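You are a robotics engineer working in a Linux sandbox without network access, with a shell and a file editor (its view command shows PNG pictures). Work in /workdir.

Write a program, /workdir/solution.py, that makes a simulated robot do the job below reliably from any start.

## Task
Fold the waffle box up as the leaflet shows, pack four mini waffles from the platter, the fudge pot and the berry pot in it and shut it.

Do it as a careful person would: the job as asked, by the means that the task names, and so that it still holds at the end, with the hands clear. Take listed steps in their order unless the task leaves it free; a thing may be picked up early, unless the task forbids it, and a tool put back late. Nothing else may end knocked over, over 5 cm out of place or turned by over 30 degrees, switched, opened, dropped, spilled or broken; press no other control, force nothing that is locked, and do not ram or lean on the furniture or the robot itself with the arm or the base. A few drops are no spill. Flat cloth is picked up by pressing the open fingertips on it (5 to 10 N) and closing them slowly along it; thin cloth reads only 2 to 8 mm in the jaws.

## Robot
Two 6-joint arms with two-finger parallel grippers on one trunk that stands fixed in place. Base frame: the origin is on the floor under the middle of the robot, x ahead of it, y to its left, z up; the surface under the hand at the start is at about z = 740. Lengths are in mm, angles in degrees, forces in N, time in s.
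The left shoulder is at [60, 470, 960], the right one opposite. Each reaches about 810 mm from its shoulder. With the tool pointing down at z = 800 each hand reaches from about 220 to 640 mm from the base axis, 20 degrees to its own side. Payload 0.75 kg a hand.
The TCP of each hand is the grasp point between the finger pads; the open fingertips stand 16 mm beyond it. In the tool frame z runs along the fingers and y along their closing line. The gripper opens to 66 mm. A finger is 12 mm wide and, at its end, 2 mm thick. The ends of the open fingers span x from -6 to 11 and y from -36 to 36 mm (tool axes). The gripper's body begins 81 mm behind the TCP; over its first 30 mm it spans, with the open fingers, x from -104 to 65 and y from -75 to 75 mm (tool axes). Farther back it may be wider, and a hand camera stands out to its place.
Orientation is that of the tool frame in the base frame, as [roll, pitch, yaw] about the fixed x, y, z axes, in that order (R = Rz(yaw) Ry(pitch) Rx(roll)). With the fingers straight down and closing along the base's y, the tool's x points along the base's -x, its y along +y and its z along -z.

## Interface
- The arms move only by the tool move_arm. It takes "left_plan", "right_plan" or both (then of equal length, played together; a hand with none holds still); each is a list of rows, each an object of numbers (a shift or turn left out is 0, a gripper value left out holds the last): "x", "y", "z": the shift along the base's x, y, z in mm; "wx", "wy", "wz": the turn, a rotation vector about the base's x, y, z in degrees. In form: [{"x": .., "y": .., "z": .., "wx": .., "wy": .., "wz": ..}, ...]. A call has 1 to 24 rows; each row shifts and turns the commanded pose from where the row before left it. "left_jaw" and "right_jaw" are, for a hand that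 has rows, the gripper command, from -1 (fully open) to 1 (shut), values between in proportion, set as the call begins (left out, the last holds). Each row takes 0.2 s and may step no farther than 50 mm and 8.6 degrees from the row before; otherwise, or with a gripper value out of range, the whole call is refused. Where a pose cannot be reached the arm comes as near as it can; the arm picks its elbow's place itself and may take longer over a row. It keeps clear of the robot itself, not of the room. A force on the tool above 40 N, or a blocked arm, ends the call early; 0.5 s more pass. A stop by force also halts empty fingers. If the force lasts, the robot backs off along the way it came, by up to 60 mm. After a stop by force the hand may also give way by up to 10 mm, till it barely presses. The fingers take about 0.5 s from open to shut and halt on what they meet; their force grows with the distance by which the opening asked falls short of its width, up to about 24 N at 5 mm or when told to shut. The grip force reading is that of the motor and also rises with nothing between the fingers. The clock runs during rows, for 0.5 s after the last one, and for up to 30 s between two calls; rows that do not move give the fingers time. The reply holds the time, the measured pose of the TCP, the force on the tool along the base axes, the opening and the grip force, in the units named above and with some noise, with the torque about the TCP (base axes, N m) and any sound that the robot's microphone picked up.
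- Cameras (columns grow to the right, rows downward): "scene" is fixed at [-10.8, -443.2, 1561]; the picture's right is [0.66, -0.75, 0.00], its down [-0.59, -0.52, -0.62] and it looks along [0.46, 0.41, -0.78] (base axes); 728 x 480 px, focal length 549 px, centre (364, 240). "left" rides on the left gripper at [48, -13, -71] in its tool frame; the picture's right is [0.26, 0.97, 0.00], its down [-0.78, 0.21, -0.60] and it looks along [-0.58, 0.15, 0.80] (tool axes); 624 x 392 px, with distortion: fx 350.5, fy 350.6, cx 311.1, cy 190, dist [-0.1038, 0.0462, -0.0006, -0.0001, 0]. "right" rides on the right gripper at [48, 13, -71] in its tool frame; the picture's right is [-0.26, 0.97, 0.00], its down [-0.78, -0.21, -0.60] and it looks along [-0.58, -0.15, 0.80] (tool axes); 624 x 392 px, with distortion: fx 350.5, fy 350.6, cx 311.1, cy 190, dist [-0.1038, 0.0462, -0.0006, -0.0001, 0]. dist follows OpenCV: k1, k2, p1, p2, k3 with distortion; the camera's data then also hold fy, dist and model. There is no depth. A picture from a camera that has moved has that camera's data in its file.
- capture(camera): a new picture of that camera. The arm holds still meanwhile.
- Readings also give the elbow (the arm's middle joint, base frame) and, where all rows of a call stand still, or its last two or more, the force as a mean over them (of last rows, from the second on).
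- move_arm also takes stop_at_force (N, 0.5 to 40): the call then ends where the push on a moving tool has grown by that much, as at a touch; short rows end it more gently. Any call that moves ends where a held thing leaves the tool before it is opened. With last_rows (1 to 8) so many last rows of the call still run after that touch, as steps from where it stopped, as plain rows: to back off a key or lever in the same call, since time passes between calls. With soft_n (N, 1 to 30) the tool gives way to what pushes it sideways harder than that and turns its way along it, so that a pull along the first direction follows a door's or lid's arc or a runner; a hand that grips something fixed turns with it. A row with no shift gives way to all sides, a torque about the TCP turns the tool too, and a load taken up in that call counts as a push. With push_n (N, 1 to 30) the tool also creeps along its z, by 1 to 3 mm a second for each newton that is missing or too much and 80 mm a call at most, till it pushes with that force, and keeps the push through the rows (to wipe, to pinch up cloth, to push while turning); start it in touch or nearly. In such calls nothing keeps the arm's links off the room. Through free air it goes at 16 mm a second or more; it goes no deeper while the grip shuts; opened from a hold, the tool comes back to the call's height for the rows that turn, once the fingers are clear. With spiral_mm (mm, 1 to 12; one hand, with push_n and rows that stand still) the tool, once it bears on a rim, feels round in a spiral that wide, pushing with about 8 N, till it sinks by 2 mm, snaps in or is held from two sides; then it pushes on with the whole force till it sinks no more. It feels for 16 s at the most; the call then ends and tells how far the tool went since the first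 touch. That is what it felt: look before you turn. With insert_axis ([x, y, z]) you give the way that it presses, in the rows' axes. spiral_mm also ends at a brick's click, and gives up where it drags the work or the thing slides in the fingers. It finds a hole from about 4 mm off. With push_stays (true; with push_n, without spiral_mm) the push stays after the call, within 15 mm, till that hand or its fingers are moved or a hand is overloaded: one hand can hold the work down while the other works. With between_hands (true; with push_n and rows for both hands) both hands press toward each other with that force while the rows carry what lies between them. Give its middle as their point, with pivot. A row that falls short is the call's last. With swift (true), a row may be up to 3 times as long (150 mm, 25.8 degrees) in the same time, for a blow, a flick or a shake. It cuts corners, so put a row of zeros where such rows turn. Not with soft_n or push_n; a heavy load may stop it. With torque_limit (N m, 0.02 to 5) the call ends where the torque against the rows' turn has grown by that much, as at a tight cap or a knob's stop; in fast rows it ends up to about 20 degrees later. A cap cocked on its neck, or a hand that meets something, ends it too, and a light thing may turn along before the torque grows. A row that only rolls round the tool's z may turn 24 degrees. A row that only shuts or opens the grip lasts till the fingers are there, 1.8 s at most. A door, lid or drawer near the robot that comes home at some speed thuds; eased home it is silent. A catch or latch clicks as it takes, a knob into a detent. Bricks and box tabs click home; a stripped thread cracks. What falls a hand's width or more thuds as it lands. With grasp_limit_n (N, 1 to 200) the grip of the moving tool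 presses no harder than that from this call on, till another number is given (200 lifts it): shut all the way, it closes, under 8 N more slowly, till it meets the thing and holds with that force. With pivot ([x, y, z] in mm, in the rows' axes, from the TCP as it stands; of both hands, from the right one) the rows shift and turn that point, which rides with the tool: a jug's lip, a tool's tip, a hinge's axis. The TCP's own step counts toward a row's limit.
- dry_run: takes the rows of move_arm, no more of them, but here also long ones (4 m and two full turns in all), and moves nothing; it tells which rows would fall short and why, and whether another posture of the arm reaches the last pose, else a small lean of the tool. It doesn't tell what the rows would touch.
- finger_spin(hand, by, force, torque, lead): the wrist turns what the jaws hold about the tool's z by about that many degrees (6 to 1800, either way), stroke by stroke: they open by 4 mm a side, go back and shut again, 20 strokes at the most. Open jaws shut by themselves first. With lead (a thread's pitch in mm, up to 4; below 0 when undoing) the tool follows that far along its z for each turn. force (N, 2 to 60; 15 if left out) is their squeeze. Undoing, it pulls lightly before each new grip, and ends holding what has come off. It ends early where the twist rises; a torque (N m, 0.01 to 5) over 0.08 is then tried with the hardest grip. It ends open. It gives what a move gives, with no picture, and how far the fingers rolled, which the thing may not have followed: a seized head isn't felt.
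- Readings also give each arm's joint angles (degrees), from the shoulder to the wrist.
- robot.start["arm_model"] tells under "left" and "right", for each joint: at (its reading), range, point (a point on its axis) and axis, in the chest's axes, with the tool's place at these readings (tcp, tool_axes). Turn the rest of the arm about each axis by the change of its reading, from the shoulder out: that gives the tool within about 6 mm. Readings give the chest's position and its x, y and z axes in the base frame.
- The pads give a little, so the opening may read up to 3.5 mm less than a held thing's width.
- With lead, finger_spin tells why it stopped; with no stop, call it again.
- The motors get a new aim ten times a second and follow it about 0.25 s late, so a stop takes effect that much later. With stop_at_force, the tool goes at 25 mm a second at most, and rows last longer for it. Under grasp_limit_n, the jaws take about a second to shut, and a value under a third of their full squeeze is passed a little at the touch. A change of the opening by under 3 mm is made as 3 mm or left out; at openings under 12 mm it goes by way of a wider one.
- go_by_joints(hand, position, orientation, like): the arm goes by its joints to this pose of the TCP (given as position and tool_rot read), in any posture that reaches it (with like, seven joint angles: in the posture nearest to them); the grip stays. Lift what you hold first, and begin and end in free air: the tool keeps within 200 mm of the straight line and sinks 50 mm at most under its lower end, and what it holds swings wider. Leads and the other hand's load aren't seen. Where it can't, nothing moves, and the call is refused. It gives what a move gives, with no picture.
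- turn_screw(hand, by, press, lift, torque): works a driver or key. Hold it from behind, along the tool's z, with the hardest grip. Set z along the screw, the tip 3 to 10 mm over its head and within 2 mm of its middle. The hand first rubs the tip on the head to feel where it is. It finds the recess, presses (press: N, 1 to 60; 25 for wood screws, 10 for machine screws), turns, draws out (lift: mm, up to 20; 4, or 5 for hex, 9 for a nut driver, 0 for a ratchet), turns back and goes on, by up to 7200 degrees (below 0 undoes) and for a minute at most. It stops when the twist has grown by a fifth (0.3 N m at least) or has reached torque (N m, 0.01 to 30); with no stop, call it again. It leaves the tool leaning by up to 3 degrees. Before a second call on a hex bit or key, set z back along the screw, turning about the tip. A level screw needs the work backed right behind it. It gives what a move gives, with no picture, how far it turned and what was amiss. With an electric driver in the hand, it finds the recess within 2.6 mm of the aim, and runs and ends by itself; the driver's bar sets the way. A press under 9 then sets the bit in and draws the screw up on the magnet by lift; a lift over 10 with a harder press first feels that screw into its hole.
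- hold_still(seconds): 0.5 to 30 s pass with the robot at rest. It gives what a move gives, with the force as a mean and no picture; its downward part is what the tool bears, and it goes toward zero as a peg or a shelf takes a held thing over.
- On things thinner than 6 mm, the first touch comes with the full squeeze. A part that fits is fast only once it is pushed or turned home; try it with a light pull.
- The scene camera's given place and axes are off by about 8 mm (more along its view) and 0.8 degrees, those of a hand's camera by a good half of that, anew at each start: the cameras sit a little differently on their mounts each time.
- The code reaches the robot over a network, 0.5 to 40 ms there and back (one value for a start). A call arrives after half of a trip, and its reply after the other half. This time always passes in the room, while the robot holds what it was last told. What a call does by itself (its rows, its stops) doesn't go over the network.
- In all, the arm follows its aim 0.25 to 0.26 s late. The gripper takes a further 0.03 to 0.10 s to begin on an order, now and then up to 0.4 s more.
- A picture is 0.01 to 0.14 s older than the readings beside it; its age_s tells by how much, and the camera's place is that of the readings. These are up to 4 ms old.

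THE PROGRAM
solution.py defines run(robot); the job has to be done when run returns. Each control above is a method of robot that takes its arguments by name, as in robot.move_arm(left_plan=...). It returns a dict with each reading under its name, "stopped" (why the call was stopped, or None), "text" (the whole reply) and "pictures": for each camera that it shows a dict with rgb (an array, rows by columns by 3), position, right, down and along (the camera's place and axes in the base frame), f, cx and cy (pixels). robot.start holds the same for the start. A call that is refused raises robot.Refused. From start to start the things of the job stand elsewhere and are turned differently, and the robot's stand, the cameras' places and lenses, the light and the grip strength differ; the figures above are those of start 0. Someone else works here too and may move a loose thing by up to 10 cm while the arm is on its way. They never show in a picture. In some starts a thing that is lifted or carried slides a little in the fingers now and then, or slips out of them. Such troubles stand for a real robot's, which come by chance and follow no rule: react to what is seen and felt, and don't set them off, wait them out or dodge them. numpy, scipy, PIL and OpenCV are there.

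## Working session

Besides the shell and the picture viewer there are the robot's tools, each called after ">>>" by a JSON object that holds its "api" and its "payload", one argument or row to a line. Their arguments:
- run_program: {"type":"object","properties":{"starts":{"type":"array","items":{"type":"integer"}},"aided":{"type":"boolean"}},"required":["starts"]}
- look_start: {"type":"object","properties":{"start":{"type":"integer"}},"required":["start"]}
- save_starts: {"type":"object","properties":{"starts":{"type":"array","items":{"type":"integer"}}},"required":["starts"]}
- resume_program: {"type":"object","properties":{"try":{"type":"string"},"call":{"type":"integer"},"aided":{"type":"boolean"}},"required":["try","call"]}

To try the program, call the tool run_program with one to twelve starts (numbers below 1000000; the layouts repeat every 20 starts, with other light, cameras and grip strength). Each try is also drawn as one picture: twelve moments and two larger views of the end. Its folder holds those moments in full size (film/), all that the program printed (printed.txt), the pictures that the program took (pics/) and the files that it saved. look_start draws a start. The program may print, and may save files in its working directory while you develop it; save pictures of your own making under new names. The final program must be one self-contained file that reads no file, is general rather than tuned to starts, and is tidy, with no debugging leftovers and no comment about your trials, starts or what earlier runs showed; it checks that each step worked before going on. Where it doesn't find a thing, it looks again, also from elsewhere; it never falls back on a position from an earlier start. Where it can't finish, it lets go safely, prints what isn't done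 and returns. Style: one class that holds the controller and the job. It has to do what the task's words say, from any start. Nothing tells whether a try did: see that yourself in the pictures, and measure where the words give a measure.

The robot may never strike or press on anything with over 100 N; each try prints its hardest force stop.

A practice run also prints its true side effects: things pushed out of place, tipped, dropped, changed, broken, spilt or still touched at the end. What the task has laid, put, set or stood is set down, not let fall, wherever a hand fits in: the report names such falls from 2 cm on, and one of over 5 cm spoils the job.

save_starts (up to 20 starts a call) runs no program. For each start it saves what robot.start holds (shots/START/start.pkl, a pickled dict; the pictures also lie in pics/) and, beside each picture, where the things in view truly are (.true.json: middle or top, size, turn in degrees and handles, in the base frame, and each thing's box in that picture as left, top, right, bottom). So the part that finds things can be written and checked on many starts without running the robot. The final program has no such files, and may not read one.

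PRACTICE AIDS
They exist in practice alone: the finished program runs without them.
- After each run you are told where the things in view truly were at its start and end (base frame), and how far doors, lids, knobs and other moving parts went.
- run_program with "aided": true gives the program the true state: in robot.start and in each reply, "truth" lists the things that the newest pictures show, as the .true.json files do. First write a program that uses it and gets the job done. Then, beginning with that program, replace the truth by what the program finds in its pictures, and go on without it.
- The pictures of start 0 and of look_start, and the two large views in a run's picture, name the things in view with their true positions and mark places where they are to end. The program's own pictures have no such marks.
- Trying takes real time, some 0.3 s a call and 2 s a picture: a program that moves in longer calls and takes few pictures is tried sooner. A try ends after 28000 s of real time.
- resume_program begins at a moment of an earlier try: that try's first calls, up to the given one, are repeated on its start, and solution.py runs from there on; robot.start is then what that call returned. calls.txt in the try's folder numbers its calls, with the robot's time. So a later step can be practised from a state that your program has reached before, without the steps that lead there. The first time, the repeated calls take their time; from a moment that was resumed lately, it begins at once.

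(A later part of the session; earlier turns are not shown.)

```bash
cd /workdir && cat src/c_goods.py dev/hooks.py dev/off.py dev/p2.py dev/build.py dev/trial.py
```

```text
# ------------------------------------------------------------------------------ the goods

ON_TABLE, IN_BOX, ON_PLATTER = 0.0, 3.0, 8.0      # the heights that a thing can stand at


def solid(corners, *levels):
    """The corners of a prism or a cone, from the height and the radius of each of its ends."""
    angles = (np.arange(corners) + 0.5) * 360 / corners
    return np.array([(r * cos(a), r * sin(a), z) for z, r in levels for a in angles])


def looks_baked(red, blue, bright):
    return np.minimum(np.maximum(red - blue + bright - 1.6, -0.95 - blue), -0.45 - blue) / 0.2


def looks_like_sauce(red, blue, bright):
    return np.minimum(red - blue - 0.4 * bright - 0.68, blue + 0.3) / 0.1


def looks_white(red, blue, bright):
    return np.min([red - 0.3, blue + 0.1, 0.8 - red + blue, bright + 0.6], 0) / 0.1


def looks_coloured(red, blue, bright):
    return -looks_white(red, blue, bright)


# A thing's look is a list of parts, each drawn over those before it. `spot` tells which part
# gives it away, how far from its axis toward the camera, at what height and over what width.
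WAFFLE_LOOK = SimpleNamespace(
    parts=[(solid(4, (0.5, 36), (19.5, 36)), looks_baked)],
    spot=(0, 0, 10, 14), yaws=(0, 30, 60))
POT_ON_WHITE = SimpleNamespace(
    parts=[(solid(16, (0, 17.7), (28.5, 21.3)), looks_like_sauce),
           (solid(16, (28.5, 23.2), (32, 23.2)), looks_white)],
    spot=(0, 17, 8, 4), yaws=(0,))
POT_ON_CARD = SimpleNamespace(
    parts=[(solid(16, (28.5, 27), (32, 27)), looks_coloured), POT_ON_WHITE.parts[1]],
    spot=(1, 0, 32, 12), yaws=(0,))

# `hold` is the height of the fingertips on a thing; `outside` and `inside` are its looks.
WAFFLE = SimpleNamespace(name="waffle", width=52, hold=7, outside=WAFFLE_LOOK, inside=WAFFLE_LOOK,
                         slots=[(x, y) for x in (52, -52) for y in (36, -32)])
POT = SimpleNamespace(name="pot", width=46, hold=12, outside=POT_ON_WHITE, inside=POT_ON_CARD,
                      slots=[(0, 36), (0, -32)])
GOODS = (WAFFLE, POT)


def apart(first, second):
    return np.hypot(*(first[:2] - second[:2]))


def likeness(look, camera):
    """For each part of a look, how much each pixel is like it: -1 to 1, and 0 if hidden."""
    tone = np.moveaxis(camera.tone, -1, 0)
    images = [np.nan_to_num(test(*tone).clip(-1, 1)) for _, test in look.parts]
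    images[-1] = cv2.morphologyEx(images[-1], cv2.MORPH_CLOSE, np.ones((5, 5)))
    return images


def silhouette(look, frame, height, camera):
    """For each pixel, which part of a thing that stands here covers it, counted from 1."""
    drawn = np.zeros(camera.tone.shape[:2], np.uint8)
    for index, (corners, _) in enumerate(look.parts, 1):
        points = vec(*frame[:2], TABLE + height) + corners @ turn(frame[2] * Z).T
        outline = cv2.convexHull(np.int32(16 * project(camera, points)))
        cv2.fillConvexPoly(drawn, outline, index, cv2.LINE_8, 4)
    return drawn


def fit_thing(look, place, height, camera, images, others=()):
    """The thing near `place` that best explains what `others` leave of a picture, or None."""
    def evidence(frame):
        drawn = silhouette(look, frame, height, camera)
        values = [image[drawn == index] for index, image in enumerate(images, 1)]
        return np.array([(v.clip(0, 1).sum(), -v.clip(-1, 0).sum()) for v in values]).T

    def score(frame):
        confirmed, denied = evidence(frame)
        return confirmed[look.spot[0]] - denied.sum()

    for other in others:
        taken = silhouette(look, other.frame, height, camera) > 0
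        images = [np.where(taken, -0.2, image) for image in images]
    frame = max((vec(*place[:2], yaw) for yaw in look.yaws), key=score)
    best, moves = score(frame), [X, -X, Y, -Y] + [2 * Z, -2 * Z] * (len(look.yaws) > 1)
    for step in (4, 2, 1, 0.5):
        last = None
        while best != last and apart(frame, place) < 40:
            last = best
            for move in moves:
                if (trial := score(frame + step * move)) > best:
                    best, frame = trial, frame + step * move
    pixel = np.linalg.norm(vec(*frame[:2], TABLE + height) - camera.eye) / camera.focal[0]
    confirmed, denied = evidence(frame) * pixel ** 2
    if apart(frame, place) > 35 or confirmed.sum() < 1000 or (confirmed < 40 + 1.8 * denied).any():
        return None
    redness = np.nanmedian(camera.tone[silhouette(look, frame, height, camera) == 1, 0])
    return SimpleNamespace(frame=frame, height=height, redness=redness)


def find_things(kind, camera, inside, wanted):
    """The things of a kind in the box, or outside it, at the places that `wanted` allows."""
    look, height = (kind.inside, IN_BOX) if inside else (kind.outside, ON_PLATTER)
    part, ahead, above, width = look.spot
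    things, images = [], likeness(look, camera)
    grid = table_grid((230, 700), (-505, 320), 3, height + above)
    spots = grid + ahead * unit((camera.eye - grid) * (X + Y))
    heat = np.nan_to_num(sample(images[part], project(camera, spots)))
    heat = np.where(wanted(grid), cv2.GaussianBlur(heat, (0, 0), width / 3), -1)
    while heat.max() > 0.1:
        peak = grid[np.unravel_index(heat.argmax(), heat.shape)]
        heat[np.linalg.norm(grid - peak, axis=-1) < 30] = -1
        if thing := fit_thing(look, peak, height, camera, images, things):
            things.append(thing)
    for _ in range(len(things)):
        place = things.pop(0).frame
        if thing := fit_thing(look, place, height, camera, images, things):
            thing.kind = kind
            things.append(thing)
    return things


def stands_on_platter(thing, camera):
    """Whether more white than table shows at the side of a thing's foot that faces the camera."""
    around = solid(36, (thing.height, thing.kind.width / 2 + 6))
    middle = vec(*thing.frame[:2], TABLE)
    facing = around[around[:, :2] @ (camera.eye - middle)[:2] > 0]
    tone = sample(camera.tone, project(camera, middle + facing[None]))[0]
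    return (looks_white(*tone.T) > 0).sum() > card_and_table(tone)[2].sum()




# ======================================================================= development hooks
import pickle, os, traceback, zlib
np.set_printoptions(precision=1, suppress=True, linewidth=200)
TRUE_NAME = {'near side':'left side','far side':'right side','near front ear':'left front ear','far front ear':'right front ear','near back ear':'left back ear','far back ear':'right back ear','near wing':'left lid wing','far wing':'right lid wing','flap':'lid flap'}
SHORT = {'near side':'N','far side':'F','near front ear':'Nfe','far front ear':'Ffe','near back ear':'Nbe','far back ear':'Fbe','near wing':'Nw','far wing':'Fw','flap':'flap','front wall':'fw','wall top':'top','inner wall':'in','back wall':'bw','lid':'lid'}
class Spy:
    def __init__(c, robot): c._r=robot; c.n=0; c.Refused=robot.Refused; c.start=robot.start; c.truth={}; c.raw=None; c.t=0; c.things=[]
    def __getattr__(c, k):
        f=getattr(c._r,k)
        def g(**kw):
            c.n+=1
            try: r=f(**kw)
            except c.Refused as e: log('REFUSED',k,str(e)[:150]); raise
            c.t=r.get('t',c.t)
            if k=='capture':
                c.raw=r['pictures'][kw['camera']]; c.things=r.get('truth') or []
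                for t in c.things: c.truth[t['name'].replace('waffle box ','')]=t
            if r.get('stopped'): log(f'  #{c.n} STOP',r['stopped'][:80])
            if 'out of reach' in r.get('text',''): log(f'  #{c.n} SHORT',[l[:300] for l in r['text'].splitlines() if 'out of reach' in l])
            if r.get('heard'): log(f'  #{c.n} HEARD',r['heard'])
            return r
        return g
def log(*a,to=('log.txt','trace.txt')):
    for n in to:
        with open(n,'a') as f: print(*a,file=f)
class Dev(WaffleBoxJob):
    gauge=np.zeros(2)
    def picture(self, name):
        p=super().picture(name); r=self.robot
        rec={k:v for k,v in vars(p).items() if k!='tone'}; rec.update(n=r.n,palette=self.palettes[name],gap=None if name==SCENE else self.gap(name),truth=r.things)
        self.shots.append(rec)
        with open('shots.pkl','ab') as f: pickle.dump(dict(rec,state=self.state,by=traceback.extract_stack()[-2].name),f)
        return p
    def versus(self):
        T=self.robot.truth; b=T.get('waffle box'); out=''
        if b: out+='d(%.1f %.1f %.1f|%d)'%(*(self.box-[*b['centre'][:2],b['yaw']]),b['tilt'])
        for n,s in SHORT.items():
            t=T.get(TRUE_NAME.get(n,n),{}).get('now'); e=self.state[FOLD[n]]
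            if t is not None and (abs(t-self.told.get(n,0))>2.5 or abs(t-e)>4): out+=f' {s}={t:.0f}/{e:.0f}'; self.told[n]=t
        return out
    def fit_box(self,*a):
        r=super().fit_box(*a); self.fits.append('%d:%d'%r[1:]); return r
    def look(self,*hands,scans=None):
        self.robot.truth={}; self.shots=[]; self.fits=[]; before=(self.state.copy(),dict(self.folds))
        try: return super().look(*hands,scans=scans)
        finally:
            log(f'  #{self.robot.n} t{self.robot.t:.0f} look {"".join(h[0] for h in hands)} (%.0f %.0f %.0f)'%tuple(self.box),self.versus(),*self.fits,self.held() if self.laden else '')
            self.mark(f'n{self.robot.n}')
            with open('looks.pkl','ab') as f: pickle.dump(dict(n=self.robot.n,shots=self.shots,before=before,scans=scans,state=self.state,truth=self.robot.truth),f)
    def peek(self,tag='',cam=SCENE):
        self.robot.truth={}; self.robot.capture(camera=cam); T=self.robot.truth; b=T.get('waffle box')
        log(f'  #{self.robot.n} peek',tag,b and (b['centre'][:2],b['yaw'],b['tilt']),' '.join(f"{s}={T[TRUE_NAME.get(n,n)]['now']:.0f}" for n,s in SHORT.items() if abs(T.get(TRUE_NAME.get(n,n),{}).get('now',0))>2))
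    def calibrate(self):
        self.shots=[]
        try: super().calibrate()
        finally:
            log('  cal',self.versus(),self.error(LEFT),self.error(RIGHT),self.state[ERRORS[SCENE]])
            pickle.dump(self.shots,open(f'cal{self.robot.n}.pkl','wb'))
    def rep(self,hand,tag=''):
        a=linkage(hand,self.true_joints(hand),self.error(hand)); B=turn(-self.box[2]*Z); g=self.gap(hand)
        tips=[B@(a.tcp+a.tool@(TIP+k*g/2*Y)-vec(*self.box[:2],TABLE)) for k in (1,-1)]
        I=lambda v,f='%.1f':','.join(f%x for x in v)
        log(f'    #{self.robot.n}',tag,hand[0],*map(I,tips[:1+(g>9)]),'g',g,'%.0f'%self.reply[hand+'_finger_force'],'F',I(B@self.reply[hand+'_contact_force'],'%.0f'),'lag',I(B@self.lag(hand),'%.0f'),to=['trace.txt'])
    def play(self,paths,*a,**k):
        try: return super().play(paths,*a,**k)
        finally:
            f=[f for f in traceback.extract_stack() if f.name not in('play','follow','move','swing','shift','clamp','settle')][-1]
            for h in paths: self.rep(h,f'{f.name}:{f.lineno}')
            if getattr(self,'trace',None): self.peek(cam=SCENE if self.trace is True else self.trace)
    def check_hold(self,hand,thickness=2):
        log(f'  #{self.robot.n} hold {hand[0]} gap',self.gap(hand),'lag',turn(-self.box[2]*Z)@self.lag(hand)); super().check_hold(hand,thickness)
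    def logged(self,step):
        def f():
            try: step()
            except RuntimeError as e: log('ERR',*[f'{f.name}:{f.lineno}' for f in traceback.extract_tb(e.__traceback__)[1:]],str(e)[:90]); raise
        return f
    def goods_truth(self):
        return ' '.join(t['name'][0]+'(%.0f %.0f %.0f|%.0f %d)'%(*self.in_box_frame(vec(*t['centre'][:2])+self.gauge),t['centre'][2]-740,wrap(t['yaw']-self.box[2],90),t['tilt']) for t in self.robot.things if 'mini' in t['name'] or 'pot' in t['name'])
    def say(self,things): return ' '.join(t.kind.name[0]+'(%.0f %.0f|%.0f)'%(*self.in_box_frame(t.frame),wrap(t.frame[2]-self.box[2],90)) for t in things)
    def look_in_box(self,n):
        r=super().look_in_box(n); b=self.robot.truth.get('waffle box')
        if b: self.gauge=self.box[:2]-b['centre'][:2]
        log('    in box',self.say(r)); log('      true',self.goods_truth()); return r
    def seek(self,kind):
        r=super().seek(kind); log(f'    #{self.robot.n} seek',self.say(r)); log('      true',self.goods_truth(),to=['trace.txt']); return r
    def pick_up(self,thing,az):
        r=super().pick_up(thing,az); log(f'    #{self.robot.n} pick',self.say([thing]),'az %.0f'%az,'h',thing.height,r,self.gap(RIGHT)); return r
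    def held(self):
        a=linkage(RIGHT,self.true_joints(RIGHT),self.error(RIGHT)); tip=a.tcp+a.tool@vec(3.5,0,16)
        T=[t for t in self.robot.things if 'mini' in t['name'] or 'pot' in t['name']]
        if not T: return ''
        t=min(T,key=lambda t:np.linalg.norm(vec(*t['centre'])-tip))
        return ' held(%.0f %.0f %.0f|%d) g%.0f'%(*((vec(*t['centre'])+np.r_[self.gauge,0]-tip)@turn(self.box[2]*Z)),t['tilt'],self.gap(RIGHT))
    def put_down(self,kind,slot):
        super().put_down(kind,slot); log(f'    #{self.robot.n} put',slot[:2],'held at',self.goods_truth(),to=['trace.txt']); log('    put',slot[:2],to=['log.txt'])
    def mark(self,i):
        pickle.dump(({k:v for k,v in vars(self).items() if k not in('robot','shots','reply')},{k:v for k,v in self.reply.items() if k!='pictures'},self.robot.n),open(f'mark{i}.pkl','wb'))
def run(robot):
    job=Dev(Spy(robot)); job.told={}; job.shots=[]; first=0
    if RESUME:
        first=RESUME[1]; d,job.reply,job.robot.n=pickle.load(open(f'/workdir/runs/{RESUME[0]}/mark{first}.pkl','rb')); vars(job).update(d)
    else: job.begin()
    plan=job.plan(); job.trace=None
    if isinstance(first,str):
        job.folds.update({n:job.state[FOLD[n]] for n in CARD.names})
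        try: first=trial(job)
        except Exception as e: log(*[f'{f.name}:{f.lineno}' for f in traceback.extract_tb(e.__traceback__)],repr(e)[:90]); print('FAILED',repr(e)[:90]); first=None
        if first is None: job.mark(f'n{job.robot.n}'); job.peek('end'); return
    for i in range(first,min(len(plan),LAST+1)):
        job.mark(i); log(f'== {i} #{job.robot.n} t{job.robot.t:.0f}',plan[i][0])
        try:
            if not job.attempt(plan[i][0],job.logged(plan[i][1]),plan[i][2]): print('GAVE UP',i,plan[i][0]); log('GAVE UP'); break
        except Exception as e:
            log(*[f'{f.name}:{f.lineno}' for f in traceback.extract_tb(e.__traceback__)],repr(e)[:90]); print('FAILED',i,plan[i][0],repr(e)[:90]); break
    else: job.mark(i+1); log(f'== {i+1} #{job.robot.n} end'); print('done')
    job.peek('end')
# offline helpers for the real program
import sys,pickle,json,glob,time
sys.path.insert(0,'/workdir/dev')
import numpy as np
np.set_printoptions(precision=2,suppress=True,linewidth=200)
for f in sorted(glob.glob('/workdir/src/[a-d]_*.py')): exec(compile(open(f).read(),f,'exec'))
def mk(name,raw,joints=None,gap=66,last={}):
    p=SimpleNamespace(name=name,eye=vec(*raw['position']),axes=Rotation.from_matrix(np.column_stack([raw[k] for k in ('right','down','along')])).as_matrix(),focal=vec(raw['f'],raw.get('fy',raw['f'])),centre=vec(raw['cx'],raw['cy']),distortion=vec(*raw.get('dist',(0,)*5)),joints=joints,rgb=raw['rgb'])
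    t=p.tone=tones(raw['rgb'])
    if name!='scene': hide_fingers(p,gap)
    g=palette(p,t)
    if g is not None: last[name]=g
    table,warm=last[name]; p.tone=((t-table)/vec(warm,warm,1)).astype(np.float32); p.warm=warm
    return p
def overlay(p,state,scale=1):
    cam=aimed(p,state); im=p.rgb.copy(); card=posed_card(state)
    if scale!=1: im=cv2.resize(im,None,fx=scale,fy=scale,interpolation=cv2.INTER_CUBIC)
    for u in project(cam,card.rim):
        if abs(u).max()<3000: cv2.circle(im,tuple(int(v) for v in ((u+.5)*scale-.5)*8),6,(255,0,0),-1,cv2.LINE_AA,3)
    return im
def show(ims,cols=3,out='/tmp/m.png'):
    from PIL import Image
    h=max(i.shape[0] for i in ims); w=max(i.shape[1] for i in ims); W=np.zeros((h*((len(ims)+cols-1)//cols),w*cols,3),np.uint8)
    for k,i in enumerate(ims): W[k//cols*h:k//cols*h+i.shape[0],k%cols*w:k%cols*w+i.shape[1]]=i
    Image.fromarray(W).save(out)
from PIL import Image
def load_shot(run,rec,files=None):
    """rebuild a picture from a hooks record"""
    fs=files or sorted(glob.glob(f'/workdir/runs/{run}/pics/*_{rec["name"]}.json'))
    lines=[l.split() for l in open(f'/workdir/runs/{run}/calls.txt')]
    caps=[int(l[0]) for l in lines if l[-1]=='capture' and l[0].isdigit()]
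    allp=[f for f in sorted(glob.glob(f'/workdir/runs/{run}/pics/*.png'),key=lambda f:int(f.split('/')[-1].split('_')[0])) if not f.split('/')[-1].startswith('000_')]
    f=allp[caps.index(rec['n'])-len(caps)]
    assert rec['name'] in f,(f,rec['name'])
    rgb=np.array(Image.open(f).convert('RGB'))
    p=SimpleNamespace(**rec,rgb=rgb,file=f); p.tone=tones(rgb)
    if p.name!='scene': hide_fingers(p,rec['gap'])
    table,warm=rec['palette']; p.tone=((p.tone-table)/vec(warm,warm,1)).astype(np.float32)
    return p
def pickles(f):
    f=open(f,'rb')
    while True:
        try: yield pickle.load(f)
        except EOFError: return
from off import *
ims=[]
for a in sys.argv[1:]:
    run,n=a.split(':')
    for L in pickles(f'/workdir/runs/{run}/looks.pkl'):
        if L['n']==int(n):
            for rec in L['shots']:
                p=load_shot(run,rec); im=overlay(p,L['state'])
                if p.name=='scene': im=cv2.resize(im[170:430,60:474],(624,392),interpolation=cv2.INTER_CUBIC)
                ims.append(im)
show(ims,2)
"""build.py final | dev [LAST] [RUN STAGE]"""
import sys,glob
a=sys.argv[1:]
src=''.join(open(f).read() for f in sorted(glob.glob('/workdir/src/[a-h]_*.py')))
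if a[0]=='final': src+=open('/workdir/src/z_main.py').read()
else:
    res=(a[2],int(a[3]) if a[3].isdigit() else a[3]) if len(a)>2 else None
    src+=f'RESUME={res!r}; LAST={int(a[1]) if len(a)>1 else 99}\n'+open('/workdir/dev/hooks.py').read()
    if res and isinstance(res[1],str): src+=open('/workdir/dev/trial.py').read()
    if res:
        import pickle; print('resume call',pickle.load(open(f'/workdir/runs/{res[0]}/mark{res[1]}.pkl','rb'))[2])
compile(src,'solution.py','exec'); open('/workdir/solution.py','w').write(src); print(src.count('\n'),'lines')
def trial(job):
    sx=-1; panel, hinge, out = f"{SIDES[sx]} side", vec(sx * SIDE_HINGE, 70, 0), sx*X
    angle=job.folds[panel]
    job.swing(RIGHT, view_pose(RIGHT, vec(-100,70,30), leaning(92,28), 230), gap=OPEN)
    job.trace=RIGHT
    job.take_side(hinge,out,angle,min(WALL*sin(angle),27))
```

```bash
cd /workdir && for s in 3 6; do echo "=== $s"; cut -c1-220 runs/099_start$s/log.txt | tail -42; done
```

```text
=== 3
    #581 seek w(102 -204|-13) p(187 -223|-3) p(171 -305|-3)
    #590 pick w(102 -204|-13) az -10 h 8.0 True 45.8
  #592 t1163 look  (369 -33 3) d(1.8 -0.5 0.4|0) 136:3  held(2 -2 4|0) g46
    put [-52. -32.]
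  #606 t1175 look r (369 -33 3) d(1.7 -0.6 0.4|0) 203:4 
    in box w(51 -37|1) w(53 35|-0) w(-53 -37|-1) w(-50 35|1)
      true m(53 33 13|-0 0) m(52 -38 13|-0 0) m(-49 33 13|-0 0) m(-51 -38 13|-1 0) f(189 -225 24|-2 0) b(172 -308 24|-22 0)
    #608 seek p(186 -223|-3) p(171 -306|-3)
    #620 pick p(186 -223|-3) az 10 h 8.0 True 42.0
  #622 t1197 look  (369 -33 4) d(2.0 -0.5 0.6|0) 132:3  held(2 -3 4|0) g42
    put [  0. -32.]
  #635 t1209 look r (369 -33 3) d(1.7 -0.6 0.4|0) 206:4 
  #638 t1213 look r (369 -32 3) d(1.8 -0.2 0.4|0) 186:6 
    in box w(52 35|1) w(52 -38|-2) w(-53 -39|-0) w(-51 36|-0) p(1 -32|-3)
      true m(53 33 13|-0 0) m(52 -38 13|-0 0) m(-49 33 13|-0 0) m(-51 -38 13|-1 0) f(2 -34 19|-10 0) b(172 -308 24|-22 0)
    #640 seek p(171 -305|-3)
    #655 pick p(171 -305|-3) az 10 h 8.0 True 43.5
  #657 t1238 look  (369 -32 4) d(2.1 -0.2 0.6|0) 132:2  held(1 -2 0|1) g44
    put [ 0. 36.]
  #670 t1250 look r (369 -33 3) d(1.7 0.4 0.4|0) 204:4 
  #673 t1254 look r (369 -32 3) d(1.8 0.5 0.4|0) 184:6 
    in box w(53 35|-1) w(52 -37|-1) w(-52 -38|1) w(-51 36|1) p(-1 35|-3) p(1 -32|-3)
      true m(53 34 13|-0 0) m(52 -37 13|-0 0) m(-49 34 13|-0 0) m(-51 -37 13|-1 0) f(2 -33 19|-10 0) b(-0 33 19|-29 0)
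== 14 #673 t1254 shut the box
  #676 t1259 look r (368 -31 3) d(1.3 2.2 0.4|0) 219:13 
  #696 t1284 look r (366 -34 4) d(1.1 1.8 0.2|0) Fbe=90/86 Fw=90/91 bw=90/91 lid=60/61 181:6 
  #716 t1339 look lr (366 -34 4) d(0.1 -3.2 0.2|0) flap=23/59 bw=51/91 lid=56/61 94:113 96:114 
ERR shut:1571 look:1691 look:953 the box is not seen as it should be
  #727 t1355 look  (367 -30 5) d(1.4 0.8 0.7|0) flap=23/88 193:6 
  #730 t1358 look r (367 -29 5) d(1.1 2.1 0.7|0) flap=23/88 241:9 
  #745 STOP stopped in row 1 (left hand): the force on the tool passed its limit at 51 N (th
ERR shut:1561 tip_lid_over:1528 settle:895 play:1711 play:840 stopped in row 1 (left hand): the force on the tool passed its limit at 51 N (the readings
  #758 t1398 look  (377 -38 4) d(1.0 0.7 0.8|0) flap=23/88 bw=54/52 233:7 
  #761 t1401 look r (377 -37 4) d(0.8 2.1 0.8|0) flap=23/88 274:9 
  #772 STOP stopped in row 1 (left hand): the force on the tool passed its limit at 43 N (th
ERR shut:1561 tip_lid_over:1528 settle:895 play:1711 play:840 stopped in row 1 (left hand): the force on the tool passed its limit at 43 N (the readings
  #785 t1438 look  (385 -42 3) d(0.8 1.1 0.2|0) flap=23/88 228:4 
  #788 t1441 look r (385 -41 3) d(0.6 2.3 0.2|0) flap=23/88 273:7 
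  #800 STOP stopped in row 1 (left hand): the force on the tool passed its limit at 42 N (th
ERR shut:1561 tip_lid_over:1528 settle:895 play:1711 play:840 stopped in row 1 (left hand): the force on the tool passed its limit at 42 N (the readings
GAVE UP
  #813 peek end ([394.0, -48.0], 2.0, 0) Nw=90 flap=23 fw=89 top=88 in=91 bw=54 lid=57
=== 6
      true m(51 36 13|-1 0) m(53 -31 13|-1 0) m(-52 36 13|-1 0) m(65 -322 18|4 0) f(149 -235 24|10 0) b(152 -319 24|-10 0)
    #632 seek w(66 -320|1) p(151 -318|-5) p(147 -234|-5)
    #644 pick w(66 -320|1) az 6 h 8.0 True 43.9
  #646 t1269 look  (366 -31 5) d(-2.5 -1.7 -0.2|0) 191:1  held(3 1 3|0) g44
    put [-52. -32.]
  #660 t1282 look r (366 -30 5) d(-2.6 -1.2 -0.2|0) 242:2 
    in box w(53 -31|-1) w(51 37|-1) w(-51 -32|0) w(-52 38|-4)
      true m(51 36 13|-1 0) m(53 -31 13|-1 0) m(-52 36 13|-1 0) m(-51 -31 13|-1 0) f(149 -235 24|10 0) b(152 -319 24|-10 0)
    #662 seek p(150 -318|-5) p(147 -234|-5)
    #672 pick p(147 -234|-5) az 10 h 8.0 True 42.2
  #674 t1302 look  (366 -30 5) d(-2.5 -1.5 -0.2|0) 181:2  held(2 0 5|0) g42
    put [ 0. 36.]
  #684 t1312 look r (366 -30 5) d(-2.7 -1.0 -0.2|0) Nw=90/85 244:3 
    in box w(53 -32|-2) w(52 37|1) w(-51 -32|-1) w(-52 38|-3) p(0 36|-5)
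      true m(51 36 13|-1 0) m(53 -31 13|-1 0) m(-52 36 13|-1 0) m(-51 -31 13|-1 0) f(1 35 19|6 0) b(152 -319 24|-10 0)
    #686 seek p(150 -318|-5)
    #699 pick p(150 -318|-5) az 10 h 8.0 True 41.8
  #701 t1335 look  (366 -30 5) d(-2.6 -1.4 -0.2|0) 185:2  held(0 -0 3|0) g42
    put [  0. -32.]
  #715 t1348 look r (366 -30 5) d(-2.7 -1.0 -0.2|0) 244:2 
  #718 t1353 look r (366 -30 5) d(-2.6 -1.4 -0.2|0) 252:3 
    in box w(53 -29|-2) w(51 37|-1) w(-51 -30|-1) w(-53 38|-1) p(0 35|-5) p(-1 -31|-5)
      true m(51 36 13|-1 0) m(53 -31 13|-1 0) m(-52 36 13|-1 0) m(-51 -31 13|-1 0) f(1 35 19|6 0) b(-1 -31 19|-14 0)
== 14 #718 t1353 shut the box
  #721 t1358 look r (366 -29 5) d(-2.9 0.1 -0.2|0) 274:7 
  #740 t1383 look r (365 -31 5) d(-2.9 -0.5 -0.3|0) Nw=90/85 bw=90/91 lid=62/61 203:4 
  #760 t1438 look lr (365 -31 5) d(-4.9 -4.5 -0.3|0) Nw=90/85 flap=27/61 bw=50/91 lid=55/61 146:116 90:133 
ERR shut:1571 look:1691 look:953 the box is not seen as it should be
  #771 t1454 look  (367 -28 5) d(-2.6 -1.2 -0.1|0) Nw=90/85 flap=27/88 231:8 
  #774 t1457 look r (367 -27 5) d(-2.8 -0.3 -0.1|0) flap=27/88 270:12 
  #785 STOP stopped in row 1 (left hand): the force on the tool passed its limit at 42 N (th
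ERR shut:1561 tip_lid_over:1528 settle:895 play:1711 play:840 stopped in row 1 (left hand): the force on the tool passed its limit at 42 N (the readings
  #798 t1495 look  (374 -33 5) d(-2.9 -1.6 -0.2|0) Nw=90/85 flap=27/88 229:8 
  #801 t1498 look r (374 -31 5) d(-3.0 -0.5 -0.2|0) flap=27/88 269:10 
  #815 STOP stopped in row 1 (left hand): the force on the tool passed its limit at 48 N (th
ERR shut:1561 tip_lid_over:1528 settle:895 play:1711 play:840 stopped in row 1 (left hand): the force on the tool passed its limit at 48 N (the readings
  #828 t1537 look  (382 -46 4) d(-3.0 -1.3 0.4|0) Nw=90/85 flap=27/88 bw=54/52 229:10 
  #831 t1540 look r (382 -45 4) d(-3.2 0.1 0.4|0) flap=27/88 269:13 
  #842 STOP stopped in row 1 (left hand): the force on the tool passed its limit at 48 N (th
ERR shut:1561 tip_lid_over:1528 settle:895 play:1711 play:840 stopped in row 1 (left hand): the force on the tool passed its limit at 48 N (the readings
GAVE UP
  #855 peek end ([394.0, -50.0], 4.0, 0) Nw=90 flap=27 fw=90 top=85 in=94 bw=54 lid=57
```

```bash
cd /workdir && for s in 14 3 6 8; do echo "=== $s"; awk '/^== 14/{f=1} f' runs/099_start$s/trace.txt | cut -c1-200 | head -32; done
```

```text
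=== 14
== 14 #650 t1244 shut the box
    #651 approach:992 r 3.0,-123.0,149.0 2.8,-176.8,110.9 g 65.9 0 F 4,2,-1 lag -3,-0,0
  #653 t1247 look r (371 -29 3) d(7.8 3.3 0.4|0) 227:7 
    #654 tip_lid_over:1516 r -1.1,-122.2,25.0 g 0.0 26 F -3,-1,2 lag 1,0,0
    #655 tip_lid_over:1517 r -0.6,-101.9,24.2 g 0.0 26 F -3,-2,2 lag 1,1,1
    #656 tip_lid_over:1518 r 0.0,-101.0,23.4 g 0.0 26 F -0,-0,-3 lag -0,1,2
    #657 tip_lid_over:1518 r 0.7,-100.2,25.9 g 0.0 26 F 0,-1,-3 lag -1,-0,-1
    #658 tip_lid_over:1518 r 0.4,-100.3,25.5 g 0.0 26 F -3,-1,2 lag -0,-0,-1
    #659 tip_lid_over:1520 l 1.3,431.6,187.6 1.2,381.2,230.2 g 66.0 0 F 1,0,3 lag -1,-1,-0
    #660 tip_lid_over:1521 l 0.5,289.7,34.2 0.5,273.1,98.1 g 66.0 0 F -2,0,2 lag -1,-1,0
    #661 tip_lid_over:1523 l 0.8,132.8,47.8 1.1,101.7,106.0 g 65.9 0 F -1,3,3 lag -1,-4,0
    #662 tip_lid_over:1525 l 5.1,119.6,37.8 5.5,88.7,96.0 g 65.9 0 F -2,5,3 lag -5,-6,0
    #663 tip_lid_over:1526 l 6.5,104.4,34.5 7.1,73.8,92.9 g 65.9 0 F -3,6,3 lag -7,-6,0
    #664 tip_lid_over:1527 l 6.1,103.1,32.4 6.9,52.7,75.0 g 66.0 0 F -1,3,3 lag -7,-5,3
    #665 tip_lid_over:1528 l 0.9,99.0,34.9 1.4,48.3,77.0 g 65.9 0 F 0,2,-2 lag -1,-1,0
    #666 tip_lid_over:1528 l 0.6,97.8,35.6 0.5,47.2,77.9 g 66.0 0 F 4,-1,-2 lag -1,0,-1
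    #667 tip_lid_over:1528 l -0.5,98.0,36.0 -0.0,47.6,78.4 g 65.9 0 F 2,-1,-2 lag 0,0,-1
    #668 tip_lid_over:1528 l -0.2,98.1,35.8 0.2,47.8,78.6 g 66.0 0 F 0,-1,3 lag 0,-0,-1
    #669 tip_lid_over:1529 r 0.1,-170.1,129.0 g 0.0 26 F 0,-0,-3 lag -0,0,1
    #670 tip_lid_over:1530 r 0.5,-143.1,150.1 0.4,-197.1,112.1 g 66.0 0 F 2,0,-2 lag -0,0,-1
  #672 t1273 look r (369 -29 4) d(6.7 4.1 -0.3|0) bw=90/90 lid=63/64 178:8 
    #673 tuck_flap_in:1542 r -1.5,-54.0,156.7 -1.7,-91.8,143.6 g 40.0 0 F -4,-3,-0 lag 2,1,1
    #674 tuck_flap_in:1543 r 1.2,-52.9,157.5 1.4,-90.9,144.9 g 40.0 0 F -4,-3,-1 lag -1,-0,-0
    #675 tuck_flap_in:1543 r 1.2,-51.8,157.8 1.4,-89.7,144.9 g 40.0 0 F 6,4,-1 lag -1,-1,-0
    #676 tuck_flap_in:1543 r 0.8,-52.6,157.8 0.7,-90.5,144.9 g 40.0 0 F 5,4,-0 lag -1,-1,-0
    #677 tuck_flap_in:1543 r 0.5,-52.5,158.1 0.5,-90.3,145.0 g 40.0 0 F 4,4,-1 lag -0,-1,-1
    #678 tuck_flap_in:1544 r 6.1,-53.5,84.5 5.9,-86.0,60.8 g 40.2 1 F 3,-1,2 lag -6,3,0
    #679 tuck_flap_in:1545 r 2.2,-53.7,71.0 1.9,-93.7,70.7 g 40.0 0 F -3,-4,2 lag -2,1,-1
    #680 press_lid:1549 r 2.2,-53.6,70.9 1.9,-93.6,70.6 g 40.0 0 F -5,-4,1 lag -2,1,-1
    #681 press_lid:1550 r 2.2,-52.8,55.1 2.0,-92.8,55.1 g 40.0 0 F 0,1,5 lag -2,-0,-1
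    #682 press_lid:1551 r 2.2,-52.8,55.1 2.0,-92.8,55.1 g 40.0 0 F 1,1,13 lag -2,-0,-1
    #684 lift_off:1066 r 2.4,-51.1,55.5 2.3,-91.1,55.1 g 40.0 0 F 2,2,-2 lag -2,-2,-1
=== 3
== 14 #673 t1254 shut the box
    #674 approach:992 r -0.5,-126.2,149.3 -0.9,-180.0,111.5 g 65.8 0 F 4,2,-2 lag 1,3,-0
  #676 t1259 look r (368 -31 3) d(1.3 2.2 0.4|0) 219:13 
    #677 tip_lid_over:1516 r -0.2,-125.8,24.6 g 0.0 21 F -2,0,2 lag 0,4,0
    #678 tip_lid_over:1517 r -2.6,-104.1,25.0 g 0.0 20 F -2,-2,3 lag 3,4,-0
    #679 tip_lid_over:1518 r 0.2,-100.4,25.9 g 0.0 21 F -2,-1,2 lag -0,-0,-1
    #680 tip_lid_over:1518 r 1.9,-99.7,24.7 g 0.0 20 F -2,-1,2 lag -2,-1,0
    #681 tip_lid_over:1518 r -0.8,-101.1,23.4 g 0.0 21 F 4,1,-4 lag 1,1,2
    #682 tip_lid_over:1518 r -0.6,-101.0,24.8 g 0.0 20 F 2,1,-3 lag 1,0,0
    #683 tip_lid_over:1520 l 2.0,432.0,188.1 2.2,381.5,230.4 g 65.8 0 F 0,-2,2 lag -2,-1,-0
    #684 tip_lid_over:1521 l 0.6,288.5,38.6 0.4,271.5,102.1 g 65.8 0 F -1,0,3 lag -0,-2,0
    #685 tip_lid_over:1523 l 0.8,131.6,47.4 1.2,100.8,105.5 g 65.8 0 F -2,4,1 lag -1,-3,1
    #686 tip_lid_over:1525 l 3.9,118.0,37.9 4.4,87.2,95.7 g 65.5 0 F -2,5,3 lag -4,-4,0
    #687 tip_lid_over:1526 l 6.3,102.9,34.6 7.2,72.1,92.7 g 65.8 0 F -2,6,4 lag -7,-5,1
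    #688 tip_lid_over:1527 l 5.9,103.4,33.9 7.0,53.0,76.2 g 65.8 0 F -1,4,2 lag -6,-5,1
    #689 tip_lid_over:1528 l 1.0,97.3,36.0 0.3,46.9,77.8 g 65.5 0 F -2,4,1 lag -1,1,-1
    #690 tip_lid_over:1528 l 0.3,97.0,36.2 -0.2,46.5,78.4 g 65.8 0 F -1,2,2 lag -0,1,-1
    #691 tip_lid_over:1528 l -0.2,96.6,35.6 -0.2,46.3,78.1 g 65.8 0 F 1,-0,4 lag 0,1,-1
    #692 tip_lid_over:1528 l -0.8,98.7,34.6 -0.4,48.3,76.9 g 65.8 1 F 3,-4,-1 lag 1,-1,0
    #693 tip_lid_over:1529 r 0.6,-171.8,130.9 g 0.0 20 F -0,1,-2 lag -1,2,-1
    #694 tip_lid_over:1530 r -0.5,-144.0,150.7 -0.5,-198.0,113.1 g 65.8 0 F 2,1,-1 lag 0,1,-2
  #696 t1284 look r (366 -34 4) d(1.1 1.8 0.2|0) Fbe=90/86 Fw=90/91 bw=90/91 lid=60/61 181:6 
    #697 tuck_flap_in:1542 r -3.0,-50.6,165.5 -2.9,-88.8,154.7 g 39.7 0 F -2,-2,-1 lag 3,3,-0
    #698 tuck_flap_in:1543 r 1.6,-47.2,165.5 1.7,-85.4,154.8 g 39.7 0 F -4,-3,0 lag -2,-0,-0
    #699 tuck_flap_in:1543 r -0.1,-47.2,164.2 -0.1,-85.4,153.4 g 39.7 0 F 4,3,-1 lag 0,-0,1
    #700 tuck_flap_in:1543 r -0.2,-47.3,164.3 -0.2,-85.5,153.5 g 39.7 0 F 3,3,-1 lag 0,-0,1
    #701 tuck_flap_in:1543 r -0.0,-47.4,166.9 0.1,-85.5,156.0 g 39.7 0 F 3,3,-2 lag -0,-0,-2
    #703 tuck_flap_in:1544 r 4.8,-55.0,92.8 4.3,-86.7,69.4 g 39.4 0 F -2,-5,13 lag -5,4,-8
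    #704 tuck_flap_in:1545 r -0.5,-55.9,71.0 -0.6,-95.6,70.9 g 39.7 0 F -3,-4,1 lag 1,3,-1
    #705 press_lid:1549 r -0.5,-55.9,71.0 -0.5,-95.6,71.2 g 39.7 0 F -3,-4,0 lag 0,3,-1
    #706 press_lid:1550 r 0.0,-53.9,59.1 0.0,-93.3,59.0 g 39.4 0 F -2,-1,6 lag -0,1,-5
    #707 press_lid:1551 r -0.0,-53.9,56.9 -0.0,-93.6,56.8 g 39.7 0 F -0,-1,11 lag 0,1,-3
=== 6
== 14 #718 t1353 shut the box
    #719 approach:992 r 0.0,-123.0,149.3 -0.2,-176.6,111.7 g 65.5 0 F 4,2,-2 lag 0,-0,-1
  #721 t1358 look r (366 -29 5) d(-2.9 0.1 -0.2|0) 274:7 
    #722 tip_lid_over:1516 r -3.0,-121.4,25.7 g 0.0 26 F -3,-1,2 lag 3,-1,-1
    #723 tip_lid_over:1517 r -2.2,-100.3,24.3 g 0.0 26 F -3,-2,2 lag 2,-0,1
    #724 tip_lid_over:1518 r 1.9,-99.3,26.2 g 0.0 26 F -2,-1,1 lag -2,-1,-1
    #725 tip_lid_over:1518 r 0.7,-100.0,24.8 g 0.0 26 F 4,2,-5 lag -1,-1,0
    #726 tip_lid_over:1518 r 0.1,-100.3,25.5 g 0.0 26 F 3,2,-3 lag -0,-0,-0
    #727 tip_lid_over:1520 l 3.0,431.6,188.8 3.1,381.2,231.2 g 65.9 0 F 1,0,2 lag -3,-1,-1
    #728 tip_lid_over:1521 l 1.2,284.1,46.7 1.1,267.0,110.3 g 65.9 0 F -0,-0,-3 lag -1,-2,-0
    #729 tip_lid_over:1523 l 0.8,131.8,47.6 1.2,100.8,105.7 g 65.9 0 F -2,2,3 lag -1,-3,1
    #730 tip_lid_over:1525 l 3.8,119.1,37.3 4.5,88.0,95.4 g 65.9 0 F -1,3,2 lag -4,-5,1
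    #731 tip_lid_over:1526 l 6.1,103.9,34.9 6.6,72.9,93.1 g 65.9 0 F -1,5,4 lag -6,-6,0
    #732 tip_lid_over:1527 l 5.3,102.0,33.7 6.2,51.4,76.0 g 65.9 0 F -1,5,3 lag -6,-4,1
    #733 tip_lid_over:1528 l 2.3,98.6,35.4 2.3,48.1,77.7 g 65.9 0 F 3,2,-1 lag -2,-0,-0
    #734 tip_lid_over:1528 l 0.1,96.6,36.7 -0.1,46.4,79.4 g 65.9 0 F 4,-3,-0 lag 0,1,-2
    #735 tip_lid_over:1528 l -1.2,97.6,36.0 -1.1,47.3,78.4 g 65.9 0 F -1,2,3 lag 1,0,-1
    #736 tip_lid_over:1528 l -1.1,97.4,35.5 -1.2,47.0,78.0 g 65.9 0 F -1,-0,5 lag 1,1,-1
    #737 tip_lid_over:1529 r -1.8,-168.1,129.0 g 0.0 26 F 0,-0,-3 lag 2,-2,1
    #738 tip_lid_over:1530 r -1.7,-141.1,149.1 -1.8,-195.1,111.2 g 65.9 0 F 3,1,-3 lag 2,-2,-0
  #740 t1383 look r (365 -31 5) d(-2.9 -0.5 -0.3|0) Nw=90/85 bw=90/91 lid=62/61 203:4 
    #741 tuck_flap_in:1542 r -3.4,-46.3,163.5 -3.6,-84.7,152.3 g 39.9 0 F -4,-2,-1 lag 4,-2,1
    #742 tuck_flap_in:1543 r -0.9,-46.3,163.8 -1.1,-84.7,152.8 g 39.9 0 F -5,-3,-0 lag 1,-2,0
    #743 tuck_flap_in:1543 r 1.0,-48.4,164.3 0.7,-86.7,153.2 g 39.9 0 F -2,-3,0 lag -1,0,-0
    #744 tuck_flap_in:1543 r -1.2,-48.1,164.3 -1.6,-86.4,153.4 g 39.9 0 F -5,-3,0 lag 1,-0,-0
    #745 tuck_flap_in:1543 r -0.3,-47.0,164.9 -0.7,-85.3,153.7 g 39.9 0 F 5,5,-1 lag 1,-1,-1
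    #747 tuck_flap_in:1544 r 10.7,-55.2,95.3 9.9,-86.9,71.4 g 39.7 0 F -4,-9,16 lag -10,5,-10
    #748 tuck_flap_in:1545 r -1.2,-51.9,70.4 -1.3,-91.8,70.2 g 39.9 0 F -4,-3,2 lag 1,-1,-0
    #749 press_lid:1549 r -1.1,-51.9,70.4 -1.0,-91.8,70.3 g 39.9 0 F -4,-4,2 lag 1,-1,-0
    #750 press_lid:1550 r -0.1,-50.4,59.9 0.0,-90.3,59.6 g 39.9 0 F -1,-1,10 lag 0,-3,-6
    #751 press_lid:1551 r 0.2,-50.3,57.3 0.2,-90.6,57.1 g 40.3 0 F 1,1,12 lag -0,-3,-3
    #753 lift_off:1066 r 0.6,-49.8,58.2 0.6,-89.7,57.7 g 39.9 0 F 2,3,-0 lag -1,-3,-4
=== 8
== 14 #838 t1621 shut the box
    #839 approach:992 r 2.6,-121.5,148.5 2.3,-175.5,110.7 g 65.9 0 F 3,2,-1 lag -2,-2,0
  #841 t1624 look r (372 -28 3) d(3.6 2.6 0.9|0) 271:19 
    #842 tip_lid_over:1516 r 0.5,-121.2,25.2 g 0.0 26 F -1,-1,2 lag -0,-1,-0
    #843 tip_lid_over:1517 r 0.2,-99.1,26.6 g 0.0 26 F -3,-2,3 lag -0,-1,-2
    #844 tip_lid_over:1518 r 0.8,-99.4,24.9 g 0.0 26 F -1,0,2 lag -1,-1,0
    #845 tip_lid_over:1518 r -0.1,-100.9,23.5 g 0.0 26 F 2,1,-4 lag 0,0,2
    #846 tip_lid_over:1518 r 0.5,-100.5,24.3 g 0.0 26 F 2,0,-3 lag -0,0,1
    #847 tip_lid_over:1518 r 0.2,-100.2,24.9 g 0.0 25 F 3,2,-3 lag -0,-0,0
    #848 tip_lid_over:1520 l 2.1,429.6,191.6 2.4,379.0,233.8 g 65.9 0 F 1,-0,3 lag -2,1,-4
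    #849 tip_lid_over:1521 l -1.0,283.2,44.0 -0.8,266.0,107.6 g 65.9 0 F -2,0,3 lag 1,2,-2
    #850 tip_lid_over:1523 l 1.5,128.4,49.8 2.0,97.3,107.9 g 65.9 0 F -3,3,2 lag -2,1,-1
    #851 tip_lid_over:1525 l 3.8,115.2,39.8 4.7,84.0,97.8 g 65.9 0 F -2,5,2 lag -4,-1,-2
    #852 tip_lid_over:1526 l 4.9,100.8,37.3 5.6,69.8,95.4 g 65.9 0 F -2,5,3 lag -5,-3,-2
    #853 tip_lid_over:1527 l 4.7,99.7,35.8 5.3,49.0,77.9 g 65.9 0 F -3,5,2 lag -5,-1,-1
    #854 tip_lid_over:1528 l 3.2,99.1,36.5 4.3,48.3,78.4 g 65.9 0 F 0,3,2 lag -4,-1,-1
    #855 tip_lid_over:1528 l 1.2,97.1,36.3 1.0,46.9,78.9 g 65.9 0 F 3,1,2 lag -1,1,-1
    #856 tip_lid_over:1528 l -2.1,97.8,34.6 -3.6,47.1,76.7 g 65.9 0 F 1,0,2 lag 3,0,1
    #857 tip_lid_over:1528 l -2.2,98.6,33.2 -3.7,47.9,75.2 g 65.9 0 F 1,-1,3 lag 3,-0,2
    #858 tip_lid_over:1529 r 0.6,-169.7,130.1 g 0.0 26 F 0,1,-2 lag -1,-0,-0
    #859 tip_lid_over:1530 r 0.9,-142.8,149.7 0.7,-196.8,112.0 g 65.9 0 F 1,1,-3 lag -1,-0,-1
  #861 t1650 look r (371 -33 3) d(2.7 2.1 0.1|0) Nw=91/87 bw=90/90 lid=63/63 151:5 
    #862 tuck_flap_in:1542 r -1.3,-49.8,160.4 -1.3,-87.9,148.0 g 40.0 0 F -3,-2,0 lag 1,-2,-1
    #863 tuck_flap_in:1543 r 1.1,-51.1,159.5 1.2,-89.1,147.2 g 40.0 0 F -4,-4,-0 lag -1,-1,0
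    #864 tuck_flap_in:1543 r 0.7,-50.5,159.6 0.7,-88.6,147.3 g 40.0 0 F 2,0,-1 lag -1,-1,0
    #865 tuck_flap_in:1543 r 0.1,-50.6,159.0 0.1,-88.7,146.7 g 40.0 0 F 4,4,-1 lag -0,-1,1
    #866 tuck_flap_in:1543 r 0.5,-52.1,159.4 0.4,-90.2,147.1 g 40.0 0 F 4,3,-2 lag -0,1,0
    #867 tuck_flap_in:1544 r 5.8,-53.8,87.3 5.6,-86.1,63.6 g 40.0 0 F -2,-4,7 lag -6,4,-3
    #868 tuck_flap_in:1545 r 1.5,-52.1,71.1 1.4,-92.1,70.9 g 40.0 0 F -3,-2,1 lag -1,-1,-1
    #869 press_lid:1549 r 1.4,-52.2,71.1 1.5,-92.2,71.0 g 40.0 0 F -2,-4,0 lag -1,-1,-1
    #870 press_lid:1550 r 2.0,-50.0,59.8 2.1,-89.6,59.5 g 39.6 0 F -1,-1,8 lag -2,-3,-6
    #871 press_lid:1551 r 1.9,-50.5,57.3 2.0,-90.8,57.1 g 40.3 1 F -2,-1,13 lag -2,-2,-3
```

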